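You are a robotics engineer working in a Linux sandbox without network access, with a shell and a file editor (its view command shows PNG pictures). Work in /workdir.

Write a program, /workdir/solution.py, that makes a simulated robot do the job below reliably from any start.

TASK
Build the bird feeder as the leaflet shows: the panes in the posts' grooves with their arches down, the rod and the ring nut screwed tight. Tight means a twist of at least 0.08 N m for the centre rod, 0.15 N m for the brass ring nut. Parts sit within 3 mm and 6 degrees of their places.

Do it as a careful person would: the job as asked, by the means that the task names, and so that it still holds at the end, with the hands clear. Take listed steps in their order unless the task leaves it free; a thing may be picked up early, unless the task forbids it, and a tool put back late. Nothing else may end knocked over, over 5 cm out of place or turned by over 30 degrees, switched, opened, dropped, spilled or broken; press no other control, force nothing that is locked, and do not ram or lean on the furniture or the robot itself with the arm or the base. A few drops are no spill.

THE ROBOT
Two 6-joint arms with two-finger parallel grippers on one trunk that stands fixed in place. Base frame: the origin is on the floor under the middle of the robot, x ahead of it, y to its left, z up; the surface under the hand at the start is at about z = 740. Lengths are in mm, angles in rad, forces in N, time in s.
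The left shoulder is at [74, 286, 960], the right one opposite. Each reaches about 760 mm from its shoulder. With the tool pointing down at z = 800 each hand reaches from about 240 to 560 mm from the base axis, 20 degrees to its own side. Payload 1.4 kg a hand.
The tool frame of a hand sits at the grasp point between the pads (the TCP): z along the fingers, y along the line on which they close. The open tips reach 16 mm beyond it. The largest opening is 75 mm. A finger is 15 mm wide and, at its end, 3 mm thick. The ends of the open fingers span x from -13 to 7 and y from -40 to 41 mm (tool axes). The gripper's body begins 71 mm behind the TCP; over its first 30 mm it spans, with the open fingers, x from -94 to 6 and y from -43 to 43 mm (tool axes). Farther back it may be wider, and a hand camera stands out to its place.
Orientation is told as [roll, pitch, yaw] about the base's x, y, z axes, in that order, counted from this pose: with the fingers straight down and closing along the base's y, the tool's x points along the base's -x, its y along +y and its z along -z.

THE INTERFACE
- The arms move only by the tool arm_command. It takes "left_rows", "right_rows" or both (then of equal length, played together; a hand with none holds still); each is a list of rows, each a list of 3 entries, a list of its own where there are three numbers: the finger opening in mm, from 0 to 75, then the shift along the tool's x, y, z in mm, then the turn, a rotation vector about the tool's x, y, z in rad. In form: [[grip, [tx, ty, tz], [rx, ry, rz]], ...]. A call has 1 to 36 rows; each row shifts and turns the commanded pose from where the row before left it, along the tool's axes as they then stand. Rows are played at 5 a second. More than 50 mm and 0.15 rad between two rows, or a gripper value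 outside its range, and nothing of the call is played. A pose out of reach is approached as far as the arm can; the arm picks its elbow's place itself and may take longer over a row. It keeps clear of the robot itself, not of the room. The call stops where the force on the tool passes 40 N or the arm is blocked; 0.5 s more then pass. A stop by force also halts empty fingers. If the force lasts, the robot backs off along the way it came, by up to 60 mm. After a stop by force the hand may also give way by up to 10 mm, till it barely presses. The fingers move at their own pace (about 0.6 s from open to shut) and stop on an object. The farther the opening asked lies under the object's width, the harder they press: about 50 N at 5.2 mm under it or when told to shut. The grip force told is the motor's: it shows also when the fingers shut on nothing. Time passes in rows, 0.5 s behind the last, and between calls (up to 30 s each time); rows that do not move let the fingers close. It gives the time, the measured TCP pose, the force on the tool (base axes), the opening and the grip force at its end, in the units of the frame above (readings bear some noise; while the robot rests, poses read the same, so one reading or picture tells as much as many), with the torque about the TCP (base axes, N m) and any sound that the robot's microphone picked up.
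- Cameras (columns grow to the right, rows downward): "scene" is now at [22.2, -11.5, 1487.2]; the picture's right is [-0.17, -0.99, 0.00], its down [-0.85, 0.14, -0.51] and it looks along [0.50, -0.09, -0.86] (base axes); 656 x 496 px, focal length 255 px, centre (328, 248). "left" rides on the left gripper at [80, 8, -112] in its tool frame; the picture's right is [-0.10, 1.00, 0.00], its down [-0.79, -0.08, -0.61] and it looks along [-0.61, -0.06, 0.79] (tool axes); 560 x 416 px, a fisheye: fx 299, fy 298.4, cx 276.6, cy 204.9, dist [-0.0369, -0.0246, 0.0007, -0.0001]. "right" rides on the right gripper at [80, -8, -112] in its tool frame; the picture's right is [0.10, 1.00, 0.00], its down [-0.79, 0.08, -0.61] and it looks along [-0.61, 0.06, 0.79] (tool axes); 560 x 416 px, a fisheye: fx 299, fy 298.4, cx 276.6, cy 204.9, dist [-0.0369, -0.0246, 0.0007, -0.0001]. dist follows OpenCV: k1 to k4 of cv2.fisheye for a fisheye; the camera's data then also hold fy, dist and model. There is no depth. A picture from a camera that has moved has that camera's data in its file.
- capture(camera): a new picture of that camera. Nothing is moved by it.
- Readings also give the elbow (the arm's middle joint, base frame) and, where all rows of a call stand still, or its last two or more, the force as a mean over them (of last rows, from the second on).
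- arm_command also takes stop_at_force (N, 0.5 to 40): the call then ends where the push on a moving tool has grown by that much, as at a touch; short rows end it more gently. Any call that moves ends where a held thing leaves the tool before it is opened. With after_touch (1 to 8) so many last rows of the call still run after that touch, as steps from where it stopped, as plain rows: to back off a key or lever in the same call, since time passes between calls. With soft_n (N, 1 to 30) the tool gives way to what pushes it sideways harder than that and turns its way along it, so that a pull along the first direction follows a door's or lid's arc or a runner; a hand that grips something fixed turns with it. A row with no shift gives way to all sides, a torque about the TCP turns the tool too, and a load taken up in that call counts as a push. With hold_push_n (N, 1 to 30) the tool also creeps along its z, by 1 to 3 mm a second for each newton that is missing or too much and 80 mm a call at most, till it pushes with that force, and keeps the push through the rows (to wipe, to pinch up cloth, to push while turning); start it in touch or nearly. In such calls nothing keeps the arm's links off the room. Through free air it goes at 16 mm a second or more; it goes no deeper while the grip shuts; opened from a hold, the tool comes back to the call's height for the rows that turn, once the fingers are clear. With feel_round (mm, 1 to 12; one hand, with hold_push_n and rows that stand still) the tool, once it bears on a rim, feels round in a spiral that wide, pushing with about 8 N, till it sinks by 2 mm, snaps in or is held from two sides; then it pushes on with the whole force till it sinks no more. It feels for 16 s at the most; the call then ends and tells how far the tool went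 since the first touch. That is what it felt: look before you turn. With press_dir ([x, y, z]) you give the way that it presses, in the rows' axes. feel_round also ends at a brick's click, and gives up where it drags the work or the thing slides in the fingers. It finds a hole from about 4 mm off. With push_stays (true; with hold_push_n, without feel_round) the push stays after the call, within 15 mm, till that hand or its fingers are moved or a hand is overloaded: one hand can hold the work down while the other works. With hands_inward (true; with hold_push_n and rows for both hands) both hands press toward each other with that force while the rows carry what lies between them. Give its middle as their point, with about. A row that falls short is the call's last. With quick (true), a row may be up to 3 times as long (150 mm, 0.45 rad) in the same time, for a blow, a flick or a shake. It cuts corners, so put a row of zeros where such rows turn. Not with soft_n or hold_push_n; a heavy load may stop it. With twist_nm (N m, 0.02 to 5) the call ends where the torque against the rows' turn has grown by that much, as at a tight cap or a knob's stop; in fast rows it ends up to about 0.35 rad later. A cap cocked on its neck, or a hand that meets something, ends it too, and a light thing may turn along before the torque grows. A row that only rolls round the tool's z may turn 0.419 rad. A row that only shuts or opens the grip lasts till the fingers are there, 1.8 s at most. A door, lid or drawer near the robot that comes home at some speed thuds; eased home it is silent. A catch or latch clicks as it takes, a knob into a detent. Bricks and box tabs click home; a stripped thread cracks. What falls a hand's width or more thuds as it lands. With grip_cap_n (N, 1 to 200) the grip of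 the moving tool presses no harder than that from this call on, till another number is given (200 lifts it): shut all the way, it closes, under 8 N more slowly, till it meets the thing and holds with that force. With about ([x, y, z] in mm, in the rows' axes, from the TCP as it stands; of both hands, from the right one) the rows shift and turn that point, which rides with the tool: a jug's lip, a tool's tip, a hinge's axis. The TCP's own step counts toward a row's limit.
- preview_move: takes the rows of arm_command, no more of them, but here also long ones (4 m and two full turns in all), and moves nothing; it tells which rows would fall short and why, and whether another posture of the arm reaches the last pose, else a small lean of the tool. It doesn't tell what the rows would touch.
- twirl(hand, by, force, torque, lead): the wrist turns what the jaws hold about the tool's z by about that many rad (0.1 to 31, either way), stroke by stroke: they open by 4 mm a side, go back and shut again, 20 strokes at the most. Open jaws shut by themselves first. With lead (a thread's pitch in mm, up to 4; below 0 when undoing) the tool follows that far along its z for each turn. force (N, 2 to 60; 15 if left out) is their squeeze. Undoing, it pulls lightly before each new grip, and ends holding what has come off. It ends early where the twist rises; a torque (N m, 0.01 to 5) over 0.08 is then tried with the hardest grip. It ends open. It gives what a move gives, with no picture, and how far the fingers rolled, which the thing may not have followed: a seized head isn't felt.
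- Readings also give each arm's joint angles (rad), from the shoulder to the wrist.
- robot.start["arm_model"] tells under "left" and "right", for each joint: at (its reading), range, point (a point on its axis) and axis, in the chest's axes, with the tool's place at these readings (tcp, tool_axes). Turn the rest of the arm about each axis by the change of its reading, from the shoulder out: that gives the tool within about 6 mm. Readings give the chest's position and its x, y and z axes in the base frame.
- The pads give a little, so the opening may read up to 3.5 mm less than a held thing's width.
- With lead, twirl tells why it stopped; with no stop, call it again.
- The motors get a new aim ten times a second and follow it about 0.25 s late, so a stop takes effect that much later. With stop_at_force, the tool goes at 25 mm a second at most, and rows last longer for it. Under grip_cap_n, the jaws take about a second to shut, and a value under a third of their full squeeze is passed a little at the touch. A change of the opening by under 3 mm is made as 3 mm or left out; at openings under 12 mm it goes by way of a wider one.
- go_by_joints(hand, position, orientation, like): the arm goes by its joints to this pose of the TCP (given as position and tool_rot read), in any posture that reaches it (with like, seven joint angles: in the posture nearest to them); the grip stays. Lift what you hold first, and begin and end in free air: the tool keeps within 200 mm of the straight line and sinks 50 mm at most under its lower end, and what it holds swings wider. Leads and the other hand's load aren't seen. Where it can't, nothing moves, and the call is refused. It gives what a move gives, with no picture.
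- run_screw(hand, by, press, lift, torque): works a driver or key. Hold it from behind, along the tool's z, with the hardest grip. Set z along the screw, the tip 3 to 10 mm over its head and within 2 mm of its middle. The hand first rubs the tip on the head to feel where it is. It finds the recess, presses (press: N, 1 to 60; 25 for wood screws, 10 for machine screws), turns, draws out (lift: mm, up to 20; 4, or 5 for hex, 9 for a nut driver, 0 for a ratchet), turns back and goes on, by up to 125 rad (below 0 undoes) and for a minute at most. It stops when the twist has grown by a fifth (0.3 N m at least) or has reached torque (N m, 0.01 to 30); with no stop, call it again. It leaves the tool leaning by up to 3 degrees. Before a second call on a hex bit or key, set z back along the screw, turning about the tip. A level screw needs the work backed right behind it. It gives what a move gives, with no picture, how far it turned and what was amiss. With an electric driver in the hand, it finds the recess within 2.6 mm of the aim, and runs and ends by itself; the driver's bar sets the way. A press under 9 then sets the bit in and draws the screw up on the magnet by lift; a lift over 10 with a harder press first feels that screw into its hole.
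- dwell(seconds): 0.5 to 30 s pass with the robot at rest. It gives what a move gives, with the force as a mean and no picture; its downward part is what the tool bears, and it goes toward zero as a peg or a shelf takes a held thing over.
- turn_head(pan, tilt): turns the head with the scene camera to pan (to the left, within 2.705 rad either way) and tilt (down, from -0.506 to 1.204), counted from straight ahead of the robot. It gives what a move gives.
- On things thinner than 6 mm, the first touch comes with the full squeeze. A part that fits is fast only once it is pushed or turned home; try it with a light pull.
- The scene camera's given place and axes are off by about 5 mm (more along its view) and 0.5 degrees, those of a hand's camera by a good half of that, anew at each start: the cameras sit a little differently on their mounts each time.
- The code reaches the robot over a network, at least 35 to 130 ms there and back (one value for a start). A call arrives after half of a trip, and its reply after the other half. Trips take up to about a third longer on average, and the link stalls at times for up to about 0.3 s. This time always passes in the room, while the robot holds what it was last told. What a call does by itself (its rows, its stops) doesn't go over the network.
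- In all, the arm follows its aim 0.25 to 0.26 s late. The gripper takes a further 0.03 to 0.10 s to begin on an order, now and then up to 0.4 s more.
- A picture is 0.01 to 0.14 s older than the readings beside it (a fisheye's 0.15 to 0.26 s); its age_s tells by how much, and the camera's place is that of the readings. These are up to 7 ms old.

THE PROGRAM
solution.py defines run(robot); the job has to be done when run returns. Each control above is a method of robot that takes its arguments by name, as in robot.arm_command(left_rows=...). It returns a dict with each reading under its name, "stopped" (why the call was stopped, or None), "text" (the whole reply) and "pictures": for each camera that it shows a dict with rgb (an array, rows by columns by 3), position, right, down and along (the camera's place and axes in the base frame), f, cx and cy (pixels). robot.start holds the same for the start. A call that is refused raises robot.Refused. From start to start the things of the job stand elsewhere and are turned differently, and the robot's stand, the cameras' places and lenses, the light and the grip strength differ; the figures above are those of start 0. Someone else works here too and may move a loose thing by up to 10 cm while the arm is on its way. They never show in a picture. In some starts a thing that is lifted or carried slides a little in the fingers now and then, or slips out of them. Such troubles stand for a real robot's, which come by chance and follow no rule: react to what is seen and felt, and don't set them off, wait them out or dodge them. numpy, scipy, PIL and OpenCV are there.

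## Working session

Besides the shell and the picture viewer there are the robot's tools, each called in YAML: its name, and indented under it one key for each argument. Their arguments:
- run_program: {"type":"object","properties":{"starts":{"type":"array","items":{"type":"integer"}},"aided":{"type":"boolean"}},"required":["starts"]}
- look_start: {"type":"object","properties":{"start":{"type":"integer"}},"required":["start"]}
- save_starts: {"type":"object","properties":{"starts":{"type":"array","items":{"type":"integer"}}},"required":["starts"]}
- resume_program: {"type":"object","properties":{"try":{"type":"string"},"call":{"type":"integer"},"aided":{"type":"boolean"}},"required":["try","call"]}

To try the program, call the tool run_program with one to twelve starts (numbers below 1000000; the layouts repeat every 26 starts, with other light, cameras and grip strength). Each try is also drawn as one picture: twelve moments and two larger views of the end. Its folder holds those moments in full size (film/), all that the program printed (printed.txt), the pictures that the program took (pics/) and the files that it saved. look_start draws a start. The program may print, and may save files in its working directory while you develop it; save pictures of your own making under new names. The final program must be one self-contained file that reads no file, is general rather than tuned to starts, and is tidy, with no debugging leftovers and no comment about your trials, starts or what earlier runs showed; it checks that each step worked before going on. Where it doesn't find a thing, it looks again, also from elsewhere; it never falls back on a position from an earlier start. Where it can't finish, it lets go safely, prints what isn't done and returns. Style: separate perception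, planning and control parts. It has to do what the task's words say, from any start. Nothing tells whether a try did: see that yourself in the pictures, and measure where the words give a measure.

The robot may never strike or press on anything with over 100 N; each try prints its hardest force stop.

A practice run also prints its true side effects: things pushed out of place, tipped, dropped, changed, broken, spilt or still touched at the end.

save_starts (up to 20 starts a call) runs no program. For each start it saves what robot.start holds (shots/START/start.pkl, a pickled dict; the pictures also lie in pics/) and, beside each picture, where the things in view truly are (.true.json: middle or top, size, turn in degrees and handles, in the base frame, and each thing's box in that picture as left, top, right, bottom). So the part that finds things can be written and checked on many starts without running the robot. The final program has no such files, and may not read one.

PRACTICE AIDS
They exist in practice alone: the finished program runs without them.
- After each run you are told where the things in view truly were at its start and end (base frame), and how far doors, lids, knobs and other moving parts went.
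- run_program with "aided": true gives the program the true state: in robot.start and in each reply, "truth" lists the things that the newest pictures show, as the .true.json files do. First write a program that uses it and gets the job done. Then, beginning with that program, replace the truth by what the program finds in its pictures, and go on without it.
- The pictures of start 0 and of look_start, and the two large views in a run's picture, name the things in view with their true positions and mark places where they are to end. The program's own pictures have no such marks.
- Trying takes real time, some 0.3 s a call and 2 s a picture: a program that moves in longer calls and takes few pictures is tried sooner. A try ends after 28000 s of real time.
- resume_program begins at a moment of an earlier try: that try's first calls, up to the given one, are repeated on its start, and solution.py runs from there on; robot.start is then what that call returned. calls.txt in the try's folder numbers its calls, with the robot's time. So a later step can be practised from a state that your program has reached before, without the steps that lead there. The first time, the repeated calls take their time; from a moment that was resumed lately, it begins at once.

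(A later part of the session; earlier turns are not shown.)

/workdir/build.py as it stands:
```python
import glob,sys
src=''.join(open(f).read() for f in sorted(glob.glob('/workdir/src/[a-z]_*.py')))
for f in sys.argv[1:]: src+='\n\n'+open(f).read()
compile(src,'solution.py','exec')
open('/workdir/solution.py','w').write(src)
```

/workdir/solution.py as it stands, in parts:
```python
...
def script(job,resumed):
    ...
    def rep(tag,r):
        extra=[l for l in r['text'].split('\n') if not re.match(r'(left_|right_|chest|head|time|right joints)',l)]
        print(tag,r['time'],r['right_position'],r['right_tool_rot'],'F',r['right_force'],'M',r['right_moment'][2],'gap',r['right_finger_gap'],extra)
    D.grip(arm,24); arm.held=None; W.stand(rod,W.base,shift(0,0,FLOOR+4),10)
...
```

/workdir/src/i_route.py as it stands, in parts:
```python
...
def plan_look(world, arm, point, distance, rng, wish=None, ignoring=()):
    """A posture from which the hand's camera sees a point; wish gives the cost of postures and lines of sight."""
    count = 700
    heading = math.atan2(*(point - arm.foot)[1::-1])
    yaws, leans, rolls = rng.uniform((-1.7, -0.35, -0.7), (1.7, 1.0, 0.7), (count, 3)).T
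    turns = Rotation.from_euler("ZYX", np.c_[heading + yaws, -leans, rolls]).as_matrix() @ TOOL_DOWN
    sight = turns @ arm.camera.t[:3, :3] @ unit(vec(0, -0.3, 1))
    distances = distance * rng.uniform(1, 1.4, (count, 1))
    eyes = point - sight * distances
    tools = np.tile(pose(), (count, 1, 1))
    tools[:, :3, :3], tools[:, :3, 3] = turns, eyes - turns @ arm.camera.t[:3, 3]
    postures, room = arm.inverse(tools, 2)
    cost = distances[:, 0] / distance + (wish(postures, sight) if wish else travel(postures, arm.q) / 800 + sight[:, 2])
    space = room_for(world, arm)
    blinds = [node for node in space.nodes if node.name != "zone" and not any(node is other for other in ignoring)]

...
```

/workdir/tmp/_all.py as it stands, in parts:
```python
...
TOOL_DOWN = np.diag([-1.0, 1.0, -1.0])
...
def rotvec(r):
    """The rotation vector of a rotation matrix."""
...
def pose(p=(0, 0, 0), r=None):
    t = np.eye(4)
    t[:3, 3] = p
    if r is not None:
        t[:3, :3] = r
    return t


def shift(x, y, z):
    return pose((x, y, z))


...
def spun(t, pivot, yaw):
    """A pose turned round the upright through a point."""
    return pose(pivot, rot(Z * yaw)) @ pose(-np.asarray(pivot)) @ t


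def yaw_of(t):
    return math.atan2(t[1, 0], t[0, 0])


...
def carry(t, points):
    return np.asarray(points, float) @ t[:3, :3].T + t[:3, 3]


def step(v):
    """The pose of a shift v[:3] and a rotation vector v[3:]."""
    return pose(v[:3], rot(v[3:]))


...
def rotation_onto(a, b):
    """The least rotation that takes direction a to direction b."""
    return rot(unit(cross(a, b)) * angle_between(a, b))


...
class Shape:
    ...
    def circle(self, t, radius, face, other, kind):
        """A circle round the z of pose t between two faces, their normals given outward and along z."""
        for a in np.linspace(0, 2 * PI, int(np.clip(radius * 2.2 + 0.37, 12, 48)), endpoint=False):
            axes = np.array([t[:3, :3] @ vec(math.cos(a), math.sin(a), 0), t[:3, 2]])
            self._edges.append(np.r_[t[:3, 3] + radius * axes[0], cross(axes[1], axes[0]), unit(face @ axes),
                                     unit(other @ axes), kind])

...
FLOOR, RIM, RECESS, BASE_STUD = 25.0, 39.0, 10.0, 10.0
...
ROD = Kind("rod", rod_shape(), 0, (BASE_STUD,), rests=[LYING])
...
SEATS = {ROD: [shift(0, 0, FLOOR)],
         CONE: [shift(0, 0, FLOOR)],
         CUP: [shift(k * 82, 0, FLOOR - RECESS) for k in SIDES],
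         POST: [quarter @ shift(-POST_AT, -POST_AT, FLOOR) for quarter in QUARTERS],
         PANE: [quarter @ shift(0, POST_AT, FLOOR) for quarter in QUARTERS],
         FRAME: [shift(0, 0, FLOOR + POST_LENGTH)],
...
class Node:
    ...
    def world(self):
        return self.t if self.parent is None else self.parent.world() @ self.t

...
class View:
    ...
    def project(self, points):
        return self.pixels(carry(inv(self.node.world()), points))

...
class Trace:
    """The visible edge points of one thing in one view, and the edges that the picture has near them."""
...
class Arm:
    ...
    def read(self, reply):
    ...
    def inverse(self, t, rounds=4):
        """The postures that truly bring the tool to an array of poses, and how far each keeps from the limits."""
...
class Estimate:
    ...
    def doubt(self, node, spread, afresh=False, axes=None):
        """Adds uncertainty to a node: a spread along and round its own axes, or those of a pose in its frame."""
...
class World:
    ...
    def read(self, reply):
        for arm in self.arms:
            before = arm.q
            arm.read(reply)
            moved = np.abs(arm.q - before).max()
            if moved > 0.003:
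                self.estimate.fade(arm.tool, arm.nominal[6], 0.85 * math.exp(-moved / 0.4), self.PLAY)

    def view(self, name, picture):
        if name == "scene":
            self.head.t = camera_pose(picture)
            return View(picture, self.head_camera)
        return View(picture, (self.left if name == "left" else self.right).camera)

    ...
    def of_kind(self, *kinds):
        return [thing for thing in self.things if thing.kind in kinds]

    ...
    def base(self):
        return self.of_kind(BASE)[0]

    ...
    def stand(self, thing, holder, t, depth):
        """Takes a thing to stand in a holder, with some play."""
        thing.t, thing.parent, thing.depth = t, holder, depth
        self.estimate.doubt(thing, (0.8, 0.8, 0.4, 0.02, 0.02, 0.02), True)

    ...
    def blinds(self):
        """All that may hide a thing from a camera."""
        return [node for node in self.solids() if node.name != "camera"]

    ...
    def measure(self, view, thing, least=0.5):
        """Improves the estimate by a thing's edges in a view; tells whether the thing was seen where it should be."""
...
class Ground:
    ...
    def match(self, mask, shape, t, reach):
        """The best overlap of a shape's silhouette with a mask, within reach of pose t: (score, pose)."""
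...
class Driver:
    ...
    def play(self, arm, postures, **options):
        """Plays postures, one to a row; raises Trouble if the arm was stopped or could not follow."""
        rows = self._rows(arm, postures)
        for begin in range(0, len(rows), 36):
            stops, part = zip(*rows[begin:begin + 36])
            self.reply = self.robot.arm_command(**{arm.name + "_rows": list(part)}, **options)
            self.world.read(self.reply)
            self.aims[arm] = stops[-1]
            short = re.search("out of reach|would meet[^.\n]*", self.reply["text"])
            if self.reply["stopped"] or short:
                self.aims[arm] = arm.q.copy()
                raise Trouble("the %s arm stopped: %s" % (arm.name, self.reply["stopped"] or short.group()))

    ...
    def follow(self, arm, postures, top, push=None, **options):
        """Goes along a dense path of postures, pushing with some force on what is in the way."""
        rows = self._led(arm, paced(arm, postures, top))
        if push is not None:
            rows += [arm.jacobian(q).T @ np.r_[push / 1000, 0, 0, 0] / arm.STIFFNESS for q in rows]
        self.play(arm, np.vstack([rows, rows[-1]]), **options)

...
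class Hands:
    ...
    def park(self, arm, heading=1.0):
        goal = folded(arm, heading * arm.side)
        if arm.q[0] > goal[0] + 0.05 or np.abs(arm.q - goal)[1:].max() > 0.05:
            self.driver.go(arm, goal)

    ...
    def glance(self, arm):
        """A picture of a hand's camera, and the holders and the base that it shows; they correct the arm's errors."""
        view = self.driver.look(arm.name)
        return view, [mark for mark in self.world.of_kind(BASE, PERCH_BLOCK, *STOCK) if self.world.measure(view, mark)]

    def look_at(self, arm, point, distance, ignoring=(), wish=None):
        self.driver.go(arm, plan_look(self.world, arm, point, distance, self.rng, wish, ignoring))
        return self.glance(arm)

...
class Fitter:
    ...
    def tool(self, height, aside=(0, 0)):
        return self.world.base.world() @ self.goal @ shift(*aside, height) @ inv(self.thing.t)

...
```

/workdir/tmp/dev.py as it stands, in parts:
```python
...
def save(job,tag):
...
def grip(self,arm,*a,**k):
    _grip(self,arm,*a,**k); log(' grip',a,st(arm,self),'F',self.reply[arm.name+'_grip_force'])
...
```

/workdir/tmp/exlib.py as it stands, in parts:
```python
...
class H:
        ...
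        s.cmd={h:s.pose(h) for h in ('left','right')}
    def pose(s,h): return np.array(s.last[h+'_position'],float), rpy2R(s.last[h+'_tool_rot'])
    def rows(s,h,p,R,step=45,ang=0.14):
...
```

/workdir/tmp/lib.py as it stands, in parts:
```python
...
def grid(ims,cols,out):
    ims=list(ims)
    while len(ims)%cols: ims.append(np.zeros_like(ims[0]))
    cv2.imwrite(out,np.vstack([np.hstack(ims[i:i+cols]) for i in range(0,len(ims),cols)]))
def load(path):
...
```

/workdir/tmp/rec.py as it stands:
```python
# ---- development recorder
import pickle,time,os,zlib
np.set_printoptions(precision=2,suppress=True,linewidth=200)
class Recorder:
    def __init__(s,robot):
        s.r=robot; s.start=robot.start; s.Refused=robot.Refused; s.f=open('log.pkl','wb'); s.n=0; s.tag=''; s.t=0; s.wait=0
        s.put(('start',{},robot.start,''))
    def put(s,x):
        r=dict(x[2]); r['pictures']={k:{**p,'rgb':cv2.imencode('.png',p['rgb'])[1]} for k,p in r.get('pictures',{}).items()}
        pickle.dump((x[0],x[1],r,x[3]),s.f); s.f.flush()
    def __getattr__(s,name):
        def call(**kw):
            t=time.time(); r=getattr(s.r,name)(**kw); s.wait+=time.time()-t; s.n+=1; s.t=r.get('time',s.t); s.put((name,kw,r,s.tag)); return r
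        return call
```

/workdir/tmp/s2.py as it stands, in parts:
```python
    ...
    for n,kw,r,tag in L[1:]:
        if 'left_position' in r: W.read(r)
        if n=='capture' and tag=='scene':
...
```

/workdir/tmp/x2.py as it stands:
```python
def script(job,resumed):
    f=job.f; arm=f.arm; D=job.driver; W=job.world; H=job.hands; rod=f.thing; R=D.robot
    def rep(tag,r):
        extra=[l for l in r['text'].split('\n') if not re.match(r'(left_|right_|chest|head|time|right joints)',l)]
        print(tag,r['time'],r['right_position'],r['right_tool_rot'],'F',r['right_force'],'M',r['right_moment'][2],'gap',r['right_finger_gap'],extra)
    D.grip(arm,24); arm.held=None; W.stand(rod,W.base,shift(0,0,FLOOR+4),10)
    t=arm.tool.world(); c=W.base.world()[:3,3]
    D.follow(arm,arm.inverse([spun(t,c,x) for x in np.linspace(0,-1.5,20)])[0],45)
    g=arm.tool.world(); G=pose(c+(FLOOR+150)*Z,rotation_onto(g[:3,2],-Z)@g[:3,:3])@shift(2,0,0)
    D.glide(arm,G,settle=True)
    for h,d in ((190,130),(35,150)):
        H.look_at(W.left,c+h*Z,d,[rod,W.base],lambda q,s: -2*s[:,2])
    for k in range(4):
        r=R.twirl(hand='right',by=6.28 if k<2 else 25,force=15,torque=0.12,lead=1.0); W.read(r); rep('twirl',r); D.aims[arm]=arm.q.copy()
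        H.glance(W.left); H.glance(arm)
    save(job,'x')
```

```bash
cd /workdir && python3 - <<'E'
p='src/i_route.py'; s=open(p).read()
s=s.replace("distances = distance * rng.uniform(1, 1.4, (count, 1))","distances = distance * (1 + rng.uniform(0, 1, (count, 1)) ** 2)")
s=s.replace("    count = 700\n    heading","    count = 1000\n    heading")
open(p,'w').write(s)
p='tmp/x2.py'; s=open(p).read()
s=s.replace("for h,d in ((190,130),(35,150)):","for h,d in ((60,170),):")
open(p,'w').write(s)
E
python3 build.py tmp/rec.py tmp/dev.py tmp/x2.py
```

```text
(no output)
```

resume_program:
  try: "010_start0"
  call: 199

```text
start 0: the program ran to its end; ended at 656 s after 17 calls; force stops 0; side effects: none; picture: runs/012_start0/film.png
truly, at the start (base frame, mm): feeder base middle [517.0, 55.0, 759.0], turned -100.0 degrees; seed cone middle [285.0, -484.0, 759.0], turned 143.0 degrees; grooved post middle [416.0, -266.0, 806.0], turned 90.0 degrees; feeder pane middle [414.0, -364.0, 793.0], turned -90.0 degrees; green perch middle [686.0, -289.0, 745.0], turned 102.0 degrees; grooved post middle [462.0, -266.0, 806.0], turned 90.0 degrees; feeder pane middle [454.0, -364.0, 793.0], turned -90.0 degrees; green perch middle [231.0, -294.0, 745.0], turned 18.0 degrees; grooved post middle [508.0, -266.0, 806.0], turned 90.0 degrees; feeder pane middle [494.0, -364.0, 793.0], turned -90.0 degrees; green perch middle [690.0, -180.0, 745.0], turned 140.0 degrees; grooved post middle [554.0, -266.0, 806.0], turned 90.0 degrees; feeder pane middle [534.0, -364.0, 793.0], turned -90.0 degrees; green perch middle [294.0, -57.0, 745.0], turned -169.0 degrees; top frame middle [324.0, 230.0, 746.0], turned 100.0 degrees; blue water cup middle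 [692.0, 36.0, 757.0], turned -84.0 degrees
truly, at the end (base frame, mm): feeder base middle [326.0, 31.0, 759.0], turned -90.0 degrees; seed cone middle [285.0, -484.0, 759.0], turned 143.0 degrees; grooved post middle [416.0, -266.0, 806.0], turned 90.0 degrees; green perch middle [686.0, -289.0, 745.0], turned 102.0 degrees; grooved post middle [462.0, -266.0, 806.0], turned 90.0 degrees; feeder pane middle [454.0, -364.0, 793.0], turned -90.0 degrees; green perch middle [231.0, -294.0, 745.0], turned 18.0 degrees; grooved post middle [508.0, -266.0, 806.0], turned 90.0 degrees; feeder pane middle [494.0, -364.0, 793.0], turned -90.0 degrees; green perch middle [690.0, -180.0, 745.0], turned 140.0 degrees; grooved post middle [554.0, -266.0, 806.0], turned 90.0 degrees; feeder pane middle [534.0, -364.0, 793.0], turned -90.0 degrees; green perch middle [441.0, 332.0, 745.0], turned 120.0 degrees; top frame middle [345.0, 273.0, 746.0], turned 81.0 degrees; blue water cup middle [692.0, 36.0, 757.0], turned -84.0 degrees; blue water cup middle [447.0, 243.0, 757.0], turned -74.0 degrees
twirl 436.9 [323.3, 40.0, 920.4] [0.051, 0.032, -0.838] F [-0.7, -0.4, 0.0] M 0.02 gap 74.8 ['fingers rolled: 2.583', 'strokes: 4']
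twirl 500.6 [324.4, 40.4, 918.3] [0.054, 0.026, -0.794] F [-1.3, -0.9, 0.4] M 0.02 gap 74.5 ['fingers rolled: 0.297', 'strokes: 2']
twirl 581.3 [324.0, 41.8, 907.0] [0.035, 0.051, -1.241] F [-0.4, 0.6, 0.5] M -0.02 gap 75.1 ['fingers rolled: 0.122', 'strokes: 3']
twirl 655.5 [325.1, 40.2, 900.2] [0.033, 0.049, -1.244] F [0.1, 1.0, 0.2] M -0.04 gap 74.8 ['fingers rolled: 0.052', 'strokes: 3']
calls 216 sim 656 wait 241 cpu 2
```

```bash
cd /workdir/tmp; python3 - <<'E'
from lib import *
L=load('012_start0'); ims=[];b=[]
for i,(n,kw,r,tag) in enumerate(L):
    if n=='capture':
        c=kw['camera']; im=np.ascontiguousarray(r['pictures'][c]['rgb'][::-1,::-1,::-1])
        if c=='left': ims.append(cv2.resize(im[0:416,200:370],None,fx=2,fy=2,interpolation=cv2.INTER_CUBIC))
grid(ims,5,'o.png')
E
```

```text
(no output)
```

View /workdir/tmp/o.png

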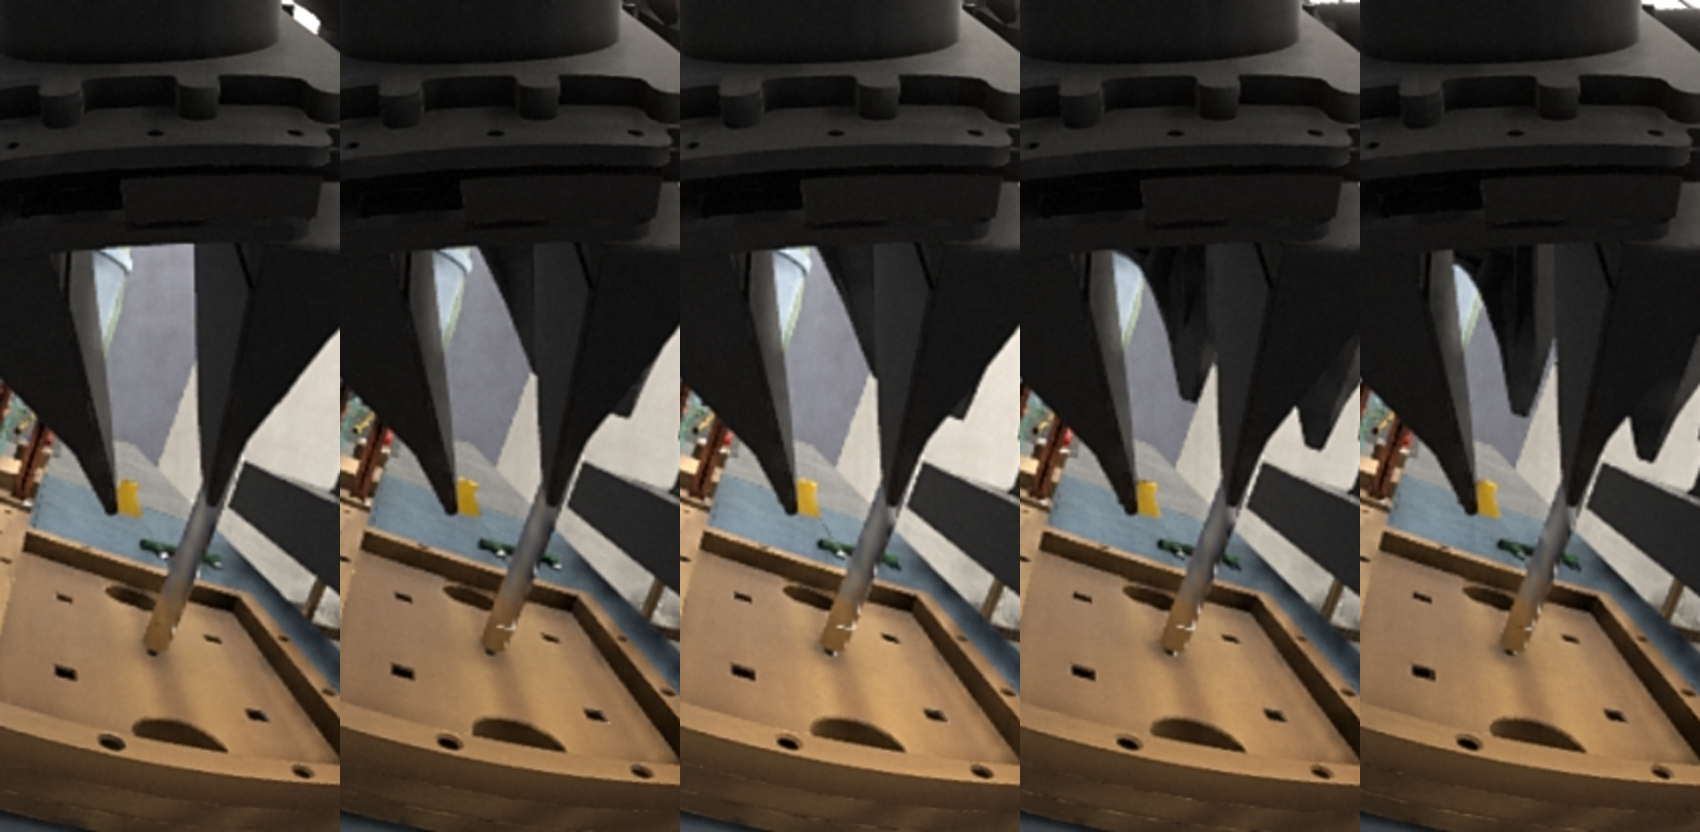

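```bash
cd /workdir && echo "010_start0 199" > tmp/resume.txt && cat > tmp/x2.py <<'E'
def script(job,resumed):
    f=job.f; arm=f.arm; D=job.driver; W=job.world; H=job.hands; rod=f.thing; R=D.robot
    def rep(tag):
        r=D.reply; extra=[l for l in r['text'].split('\n') if not re.match(r'(left_|right_|chest|head|time|right joints)',l)]
        print(tag,'lag',((D.aims[arm]-arm.q)*1000).round(),'F',r['right_force'],'M',r['right_moment'][2],'gap',arm.gap,extra or '',end=' ')
    D.grip(arm,24); arm.held=None; W.stand(rod,W.base,shift(0,0,FLOOR+4),10)
    g=arm.tool.world()
    for k in range(14):
        c=W.base.world()[:3,3]
        G=pose(c+(FLOOR+150)*Z,rotation_onto(g[:3,2],-Z)@g[:3,:3])@shift(2,0,0)
        path=arm.inverse([spun(G,c,x) for x in np.linspace(0,-3.4,40)])[0]
        D.grip(arm,0,25)
        D.follow(arm,path,49); rep(k)
        D.grip(arm,24); D.follow(arm,path[::-1],49); D.play(arm,[D.aims[arm]]*2)
        y=yaw_of(W.base.t); W.estimate.doubt(W.base,(1,1,0,0,0,.05))
        v,_=H.glance(arm); W.estimate.doubt(rod,(.1,.1,2,.001,.001,0),True); rod.t=shift(0,0,rod.t[2,3]); W.measure(v,rod); print('z',rod.t[2,3].round(2),'dyaw',round(yaw_of(W.base.t)-y,3))
        if abs(yaw_of(W.base.t)-y)>.03: break
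    H.park(arm); D.grips[W.left]=75
    for h,d in ((60,170),(190,130),(120,200)):
        H.look_at(W.left,c+h*Z,d,[rod,W.base],lambda q,s: -2*s[:,2])
    H.park(W.left)
    save(job,'x')
E
python3 build.py tmp/rec.py tmp/dev.py tmp/x2.py
```

```text
(no output)
```

resume_program:
  try: "010_start0"
  call: 199

```text
start 0: the program ran to its end; ended at 618 s after 94 calls; force stops 0; side effects: none; picture: runs/013_start0/film.png
truly, at the start (base frame, mm): feeder base middle [517.0, 55.0, 759.0], turned -100.0 degrees; seed cone middle [285.0, -484.0, 759.0], turned 143.0 degrees; grooved post middle [416.0, -266.0, 806.0], turned 90.0 degrees; feeder pane middle [414.0, -364.0, 793.0], turned -90.0 degrees; green perch middle [686.0, -289.0, 745.0], turned 102.0 degrees; grooved post middle [462.0, -266.0, 806.0], turned 90.0 degrees; feeder pane middle [454.0, -364.0, 793.0], turned -90.0 degrees; green perch middle [231.0, -294.0, 745.0], turned 18.0 degrees; grooved post middle [508.0, -266.0, 806.0], turned 90.0 degrees; feeder pane middle [494.0, -364.0, 793.0], turned -90.0 degrees; green perch middle [690.0, -180.0, 745.0], turned 140.0 degrees; grooved post middle [554.0, -266.0, 806.0], turned 90.0 degrees; feeder pane middle [534.0, -364.0, 793.0], turned -90.0 degrees; green perch middle [294.0, -57.0, 745.0], turned -169.0 degrees; top frame middle [324.0, 230.0, 746.0], turned 100.0 degrees; blue water cup middle [692.0, 36.0, 757.0], turned -84.0 degrees
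truly, at the end (base frame, mm): feeder base middle [326.0, 31.0, 759.0], turned -90.0 degrees; seed cone middle [285.0, -484.0, 759.0], turned 143.0 degrees; grooved post middle [416.0, -266.0, 806.0], turned 90.0 degrees; feeder pane middle [414.0, -364.0, 793.0], turned -90.0 degrees; green perch middle [686.0, -289.0, 745.0], turned 102.0 degrees; grooved post middle [462.0, -266.0, 806.0], turned 90.0 degrees; feeder pane middle [454.0, -364.0, 793.0], turned -90.0 degrees; green perch middle [231.0, -294.0, 745.0], turned 18.0 degrees; grooved post middle [508.0, -266.0, 806.0], turned 90.0 degrees; feeder pane middle [494.0, -364.0, 793.0], turned -90.0 degrees; green perch middle [690.0, -180.0, 745.0], turned 140.0 degrees; grooved post middle [554.0, -266.0, 806.0], turned 90.0 degrees; feeder pane middle [534.0, -364.0, 793.0], turned -90.0 degrees; green perch middle [441.0, 332.0, 745.0], turned 120.0 degrees; top frame middle [345.0, 273.0, 746.0], turned 81.0 degrees; blue water cup middle [692.0, 36.0, 757.0], turned -84.0 degrees
0 lag [ -2.  15.  14. -17.   6.   6.] F [0.3, 1.9, 1.2] M 0.0 gap 13.3  z 30.18 dyaw -0.002
1 lag [-2. -3.  3. -5.  6.  5.] F [1.2, 1.9, 0.5] M 0.0 gap 13.3  z 29.23 dyaw -0.0
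2 lag [ -2.  -6.  14. -14.   3.   9.] F [-0.1, 0.7, -0.1] M 0.01 gap 13.3  z 27.69 dyaw 0.0
3 lag [ -3. -10.  20. -20.  10.  12.] F [0.7, 0.6, -0.4] M 0.0 gap 13.3  z 27.12 dyaw -0.0
4 lag [ -1. -11.  25. -23.   3.  16.] F [0.2, 1.5, 0.9] M 0.05 gap 13.3  z 28.1 dyaw 0.002
5 lag [ -2. -15.  29. -27.   3.  11.] F [0.4, 0.9, 0.3] M 0.01 gap 13.3  z 27.9 dyaw -0.001
6 lag [ -2. -10.  22. -22.   1.   9.] F [1.4, 0.8, 1.0] M 0.03 gap 13.3  z 27.09 dyaw -0.001
7 lag [ -2. -12.  19. -18.  -0.   7.] F [0.3, 0.1, 0.7] M 0.02 gap 13.3  z 24.66 dyaw -0.0
8 lag [ -3. -13.  24. -23.   1.  12.] F [-1.3, -1.4, 0.0] M 0.02 gap 13.3  z 25.12 dyaw 0.002
9 lag [ -5. -13.  28. -22.  -6.  23.] F [1.7, 1.1, 0.1] M 0.15 gap 12.9  z 25.06 dyaw -0.001
10 lag [ -6. -14.  29. -22.  -8.  19.] F [3.2, 2.8, 0.1] M 0.17 gap 13.3  z 25.44 dyaw -0.0
11 lag [ -3.  -9.  25. -19.  -7.  26.] F [0.8, 0.9, 0.5] M 0.12 gap 12.9  z 25.68 dyaw 0.001
12 lag [ -6. -15.  29. -23. -13.  20.] F [1.7, 0.3, 0.5] M 0.09 gap 13.3  z 26.26 dyaw 0.0
13 lag [ -5. -19.  37. -29.  -7.  24.] F [0.6, -0.7, 0.4] M 0.14 gap 13.3  z 25.85 dyaw 0.001
calls 293 sim 618 wait 276 cpu 4
```

```bash
cd /workdir/tmp; python3 - <<'E'
from lib import *
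np.set_printoptions(precision=1)
def rep(r,n): 
    a=r[n+'_tool_rot']; return pose(r[n+'_position'],Rotation.from_euler('xyz',a).as_matrix()@TOOL_DOWN)
L=load('009_start0')+load('010_start0')[1:]+load('013_start0')[1:]; T=rep(L[0][2],'right')
for i,(n,kw,r,tag) in enumerate(L):
    if n=='arm_command' and 'right_rows' in kw:
        for g,s,w in kw['right_rows']: T=T@step(np.r_[s,w])
        P=rep(r,'right')
        if i>150 and i<250 and len(kw['right_rows'])>2: print(i,len(kw['right_rows']),P[:3,3]-T[:3,3],rotvec(P[:3,:3]@T[:3,:3].T)*1000,r['right_finger_gap'],r['right_force'],r['right_moment'])
E
```

```text
153 24 [0.2 0.8 3.5] [-2.7 -4.1 -3.2] 25.8 [-0.2, 0.0, 0.6] [-0.02, -0.01, 0.0]
155 3 [-0.7  0.  -1.8] [ 8.1  7.6 -4.2] 25.8 [1.9, -0.9, 0.1] [0.02, 0.02, 0.01]
156 4 [0.6 0.9 2.7] [ 3.2 -5.4  1.1] 25.8 [0.3, 0.1, 0.2] [0.01, -0.03, 0.01]
158 8 [-1.   0.2 -5.9] [ 7.2 11.8 -3.3] 12.6 [-2.5, 0.8, -2.9] [-0.02, -0.04, -0.02]
160 32 [-1.6 -0.8 -2.6] [-6.9  8.4 -0.3] 12.6 [0.0, -0.5, -0.8] [0.0, 0.0, -0.02]
167 3 [-0.6 -0.4 -0.3] [ 0.6  5.6 -0.4] 12.6 [0.0, 1.1, -0.2] [-0.03, 0.02, 0.0]
168 3 [-2.2 -0.4  2. ] [ 2.8  7.  -0.6] 12.6 [-0.4, -1.0, 0.8] [0.07, -0.12, 0.0]
170 14 [-0.2  0.6  9.9] [  8.4 -17.6  12.2] 12.6 [0.6, 0.5, 3.7] [-0.19, 0.09, 0.03]
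173 14 [-1.1  0.9 -1.4] [-3.2  2.5  2.3] 23.5 [-0.1, 0.7, 0.2] [0.01, 0.03, -0.01]
176 14 [ 0.5  0.7 10. ] [ 14.  -19.3  12.1] 12.9 [-0.4, 0.6, 2.9] [-0.12, 0.15, 0.01]
179 14 [-0.9  1.5 -2.6] [-5.2  4.9 -2.8] 24.1 [0.7, 1.2, 0.2] [-0.02, 0.03, 0.0]
182 14 [-0.1  0.3  9.9] [ 13.8 -17.9  12.2] 12.9 [-1.1, -1.0, 2.0] [-0.09, 0.05, 0.03]
185 14 [-1.1 -0.1 -2.2] [-7.3  3.6 -0.2] 24.1 [-0.5, -0.7, 0.3] [0.03, -0.02, -0.06]
188 14 [0.1 1.2 9.8] [ 10.6 -12.6   9.6] 13.3 [-1.7, -1.7, 2.0] [0.01, 0.04, 0.04]
191 14 [-1.1  0.1 -0.7] [-6.6  4.1 -1.2] 24.1 [-0.4, -0.3, 0.7] [0.03, 0.01, -0.04]
194 14 [-0.3  0.4  9.2] [ 11.3 -10.1   7.9] 13.3 [-1.7, -2.0, 0.9] [0.07, -0.06, 0.05]
197 14 [-1.3 -0.6 -2.1] [-1.7  4.1 -0.9] 24.1 [0.9, 1.8, -1.2] [0.02, 0.0, -0.03]
202 28 [-3.7  0.9  7.7] [7.8 3.1 9.7] 13.3 [0.3, 1.9, 1.2] [-0.05, 0.03, 0.0]
204 27 [-1.   0.2 -1.2] [-6.3  5.2 -3.7] 24.1 [0.3, 1.2, 0.4] [-0.03, 0.0, -0.01]
208 28 [-3.7  0.2 -2.4] [-2.3 14.  10.4] 13.3 [1.2, 1.9, 0.5] [-0.06, 0.05, 0.0]
210 27 [-1.4  0.4  0.1] [-3.1  1.5  2.8] 24.1 [-2.7, -3.4, -1.7] [0.07, -0.05, -0.04]
214 28 [-3.   0.1 -0.4] [-6.7 11.3 11.1] 13.3 [-0.1, 0.7, -0.1] [0.0, -0.01, 0.01]
216 27 [-0.6  0.7 -1.3] [-1.1  6.3 -1.4] 24.1 [0.6, 1.4, 0.4] [-0.04, -0.01, 0.02]
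220 28 [-4.1  0.6 -0.4] [-6.1 17.7 15. ] 13.3 [0.7, 0.6, -0.4] [0.09, -0.12, 0.0]
222 27 [-0.8  2.1 -1.7] [-4.5  2.3 -0.7] 24.1 [1.3, 0.8, -0.3] [0.0, 0.03, -0.03]
226 28 [-2.8  0.  -0.3] [-10.6  13.5  18.9] 13.3 [0.2, 1.5, 0.9] [-0.01, 0.08, 0.05]
228 27 [-0.2  0.9 -1.4] [0.9 3.8 1.4] 24.1 [1.0, 1.4, 0.3] [-0.04, 0.02, 0.03]
232 28 [-2.5  0.4 -0.3] [-9.9 14.8 13.5] 13.3 [0.4, 0.9, 0.3] [0.05, -0.12, 0.01]
234 27 [-0.3  1.9 -1.5] [-5.6  5.2 -1.1] 24.1 [1.2, 1.2, 0.3] [-0.02, 0.04, -0.06]
238 28 [-3.   0.2  0. ] [-10.2  11.   13.9] 13.3 [1.4, 0.8, 1.0] [-0.02, 0.07, 0.03]
240 27 [-0.8  2.4 -0.9] [-2.7  1.   1.4] 24.1 [0.7, 1.3, 0.7] [-0.01, 0.0, -0.03]
244 28 [-2.8  0.2 -1.9] [-11.4  12.9   9.6] 13.3 [0.3, 0.1, 0.7] [0.06, -0.02, 0.02]
246 27 [-0.5  3.1 -1.5] [-4.9  5.4 -0.9] 24.1 [1.0, 1.1, -0.1] [-0.01, -0.02, 0.0]
```

```bash
cd /workdir/tmp; tail -12 ../runs/013_start0/dev.txt | cut -c1-110; python3 - <<'E'
import cv2,glob,numpy as np
fs=sorted(glob.glob('/workdir/runs/013_start0/dv/*.jpg'))[-3:]; print(fs)
E
cat > cp.py <<'E'
from lib import *
import lib,_all
def restore(path):
    class U(pickle.Unpickler):
        def persistent_load(s,k):
            if k[0]=='robot': return None
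            if k[0]=='cls': return getattr(_all,k[1])
            o=getattr(_all,k[0])
            return o if len(k)==1 else o.shape if k[1]=='shape' else SEATS[o][k[1]]
    return U(open('/workdir/runs/'+path,'rb')).load()
def views(run,cp,first,pick):
    """yield (call, world, view) for chosen calls with the checkpoint's estimate; first = call number of log entry 0"""
    W=restore(f'{run}/cp{cp:04d}.pkl').world
    for i,(n,kw,r,tag) in enumerate(load(run)):
        if 'left_position' in r: W.read(r)
        if n=='capture' and i+first in pick: yield i+first,W,W.view(kw['camera'],r['pictures'][kw['camera']])
def zoom(view,things,W,point,half=60,scale=5,marks=True):
    c=view.project(point); x0,y0=np.clip(np.rint(c-half).astype(int),0,view.size-2*half)
    im=cv2.resize(view.rgb[y0:y0+2*half,x0:x0+2*half,::-1].astype(np.uint8),None,fx=scale,fy=scale,interpolation=cv2.INTER_CUBIC)
    for t in things:
        for u in Trace(view,t,W.blinds()).pixels: cv2.circle(im,tuple(np.rint(((u-(x0,y0)+.5)*scale-.5)*16).astype(int)),16,(0,255,0),-1,cv2.LINE_AA,4)
    return np.ascontiguousarray(im[::-1,::-1])
E
python3 - <<'E'
import sys; sys.path.insert(0,'/workdir/tmp')
from cp import *
ims=[]
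for n,W,v in views('013_start0',293,199,range(286,294)):
    W.estimate.doubt(W.left.tool,(1,1,1,.004,.004,.004)); print(n,W.measure(v,W.base)); rod=W.of_kind(ROD)[0]; rod.t=shift(0,0,25)
    for h in (10,170): ims.append(zoom(v,[rod],W,carry(rod.world(),(0,0,h)),50,4))
grid(ims[::2]+ims[1::2],3,'/workdir/tmp/o.png')
E
```

```text
 278  571.5   fit base n415 sh0.97 su0 d[-0.3 -0.1  0.3][1. 0. 0.]
 278  571.5   fit rod n117 sh0.80 su1 d[ 0.1 -0.2  0.6][-0.  0.  0.]
 279  573.2   grip (0, 25) right tcp[329.1  33.1 916.7] gap13.3 eff[ -8.16 -14.03  -5.99   3.46  -2.35   0.74]
 281  580.5   grip (24,) right tcp[326.9  36.4 917.6] gap24.1 eff[-17.71 -19.81 -10.09   5.13  -4.03  -1.12] F
 284  587.6   fit base n415 sh0.96 su1 d[-0.4  0.5 -0.1][ 1.  1. -0.]
 284  587.6   fit rod n108 sh0.85 su1 d[ 0.2 -0.2 -0.4][-0. -1. -0.]
 288  601.6   fit base n248 sh0.84 su7 d[-1.9  0.6 -0.2][-0.  5.  0.]
 290  607.3   fit perch block n41 sh0.88 su2 d[0.8 0.3 0.2][-0. -1.  2.]
 292  612.3   fit post rack n61 sh0.85 su1 d[0.5 0.1 0.2][-1.  1.  1.]
 292  612.3   fit base n212 sh0.87 su7 d[-0.2  0.4  0.4][4. 2. 3.]
 292  612.3   fit perch block n170 sh0.94 su2 d[0.  0.1 0. ][-2.  1. -0.]
 293  617.6  CHECKPOINT x
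['/workdir/runs/013_start0/dv/0288.jpg', '/workdir/runs/013_start0/dv/0290.jpg', '/workdir/runs/013_start0/dv/0292.jpg']
288 True
290 True
292 True
```

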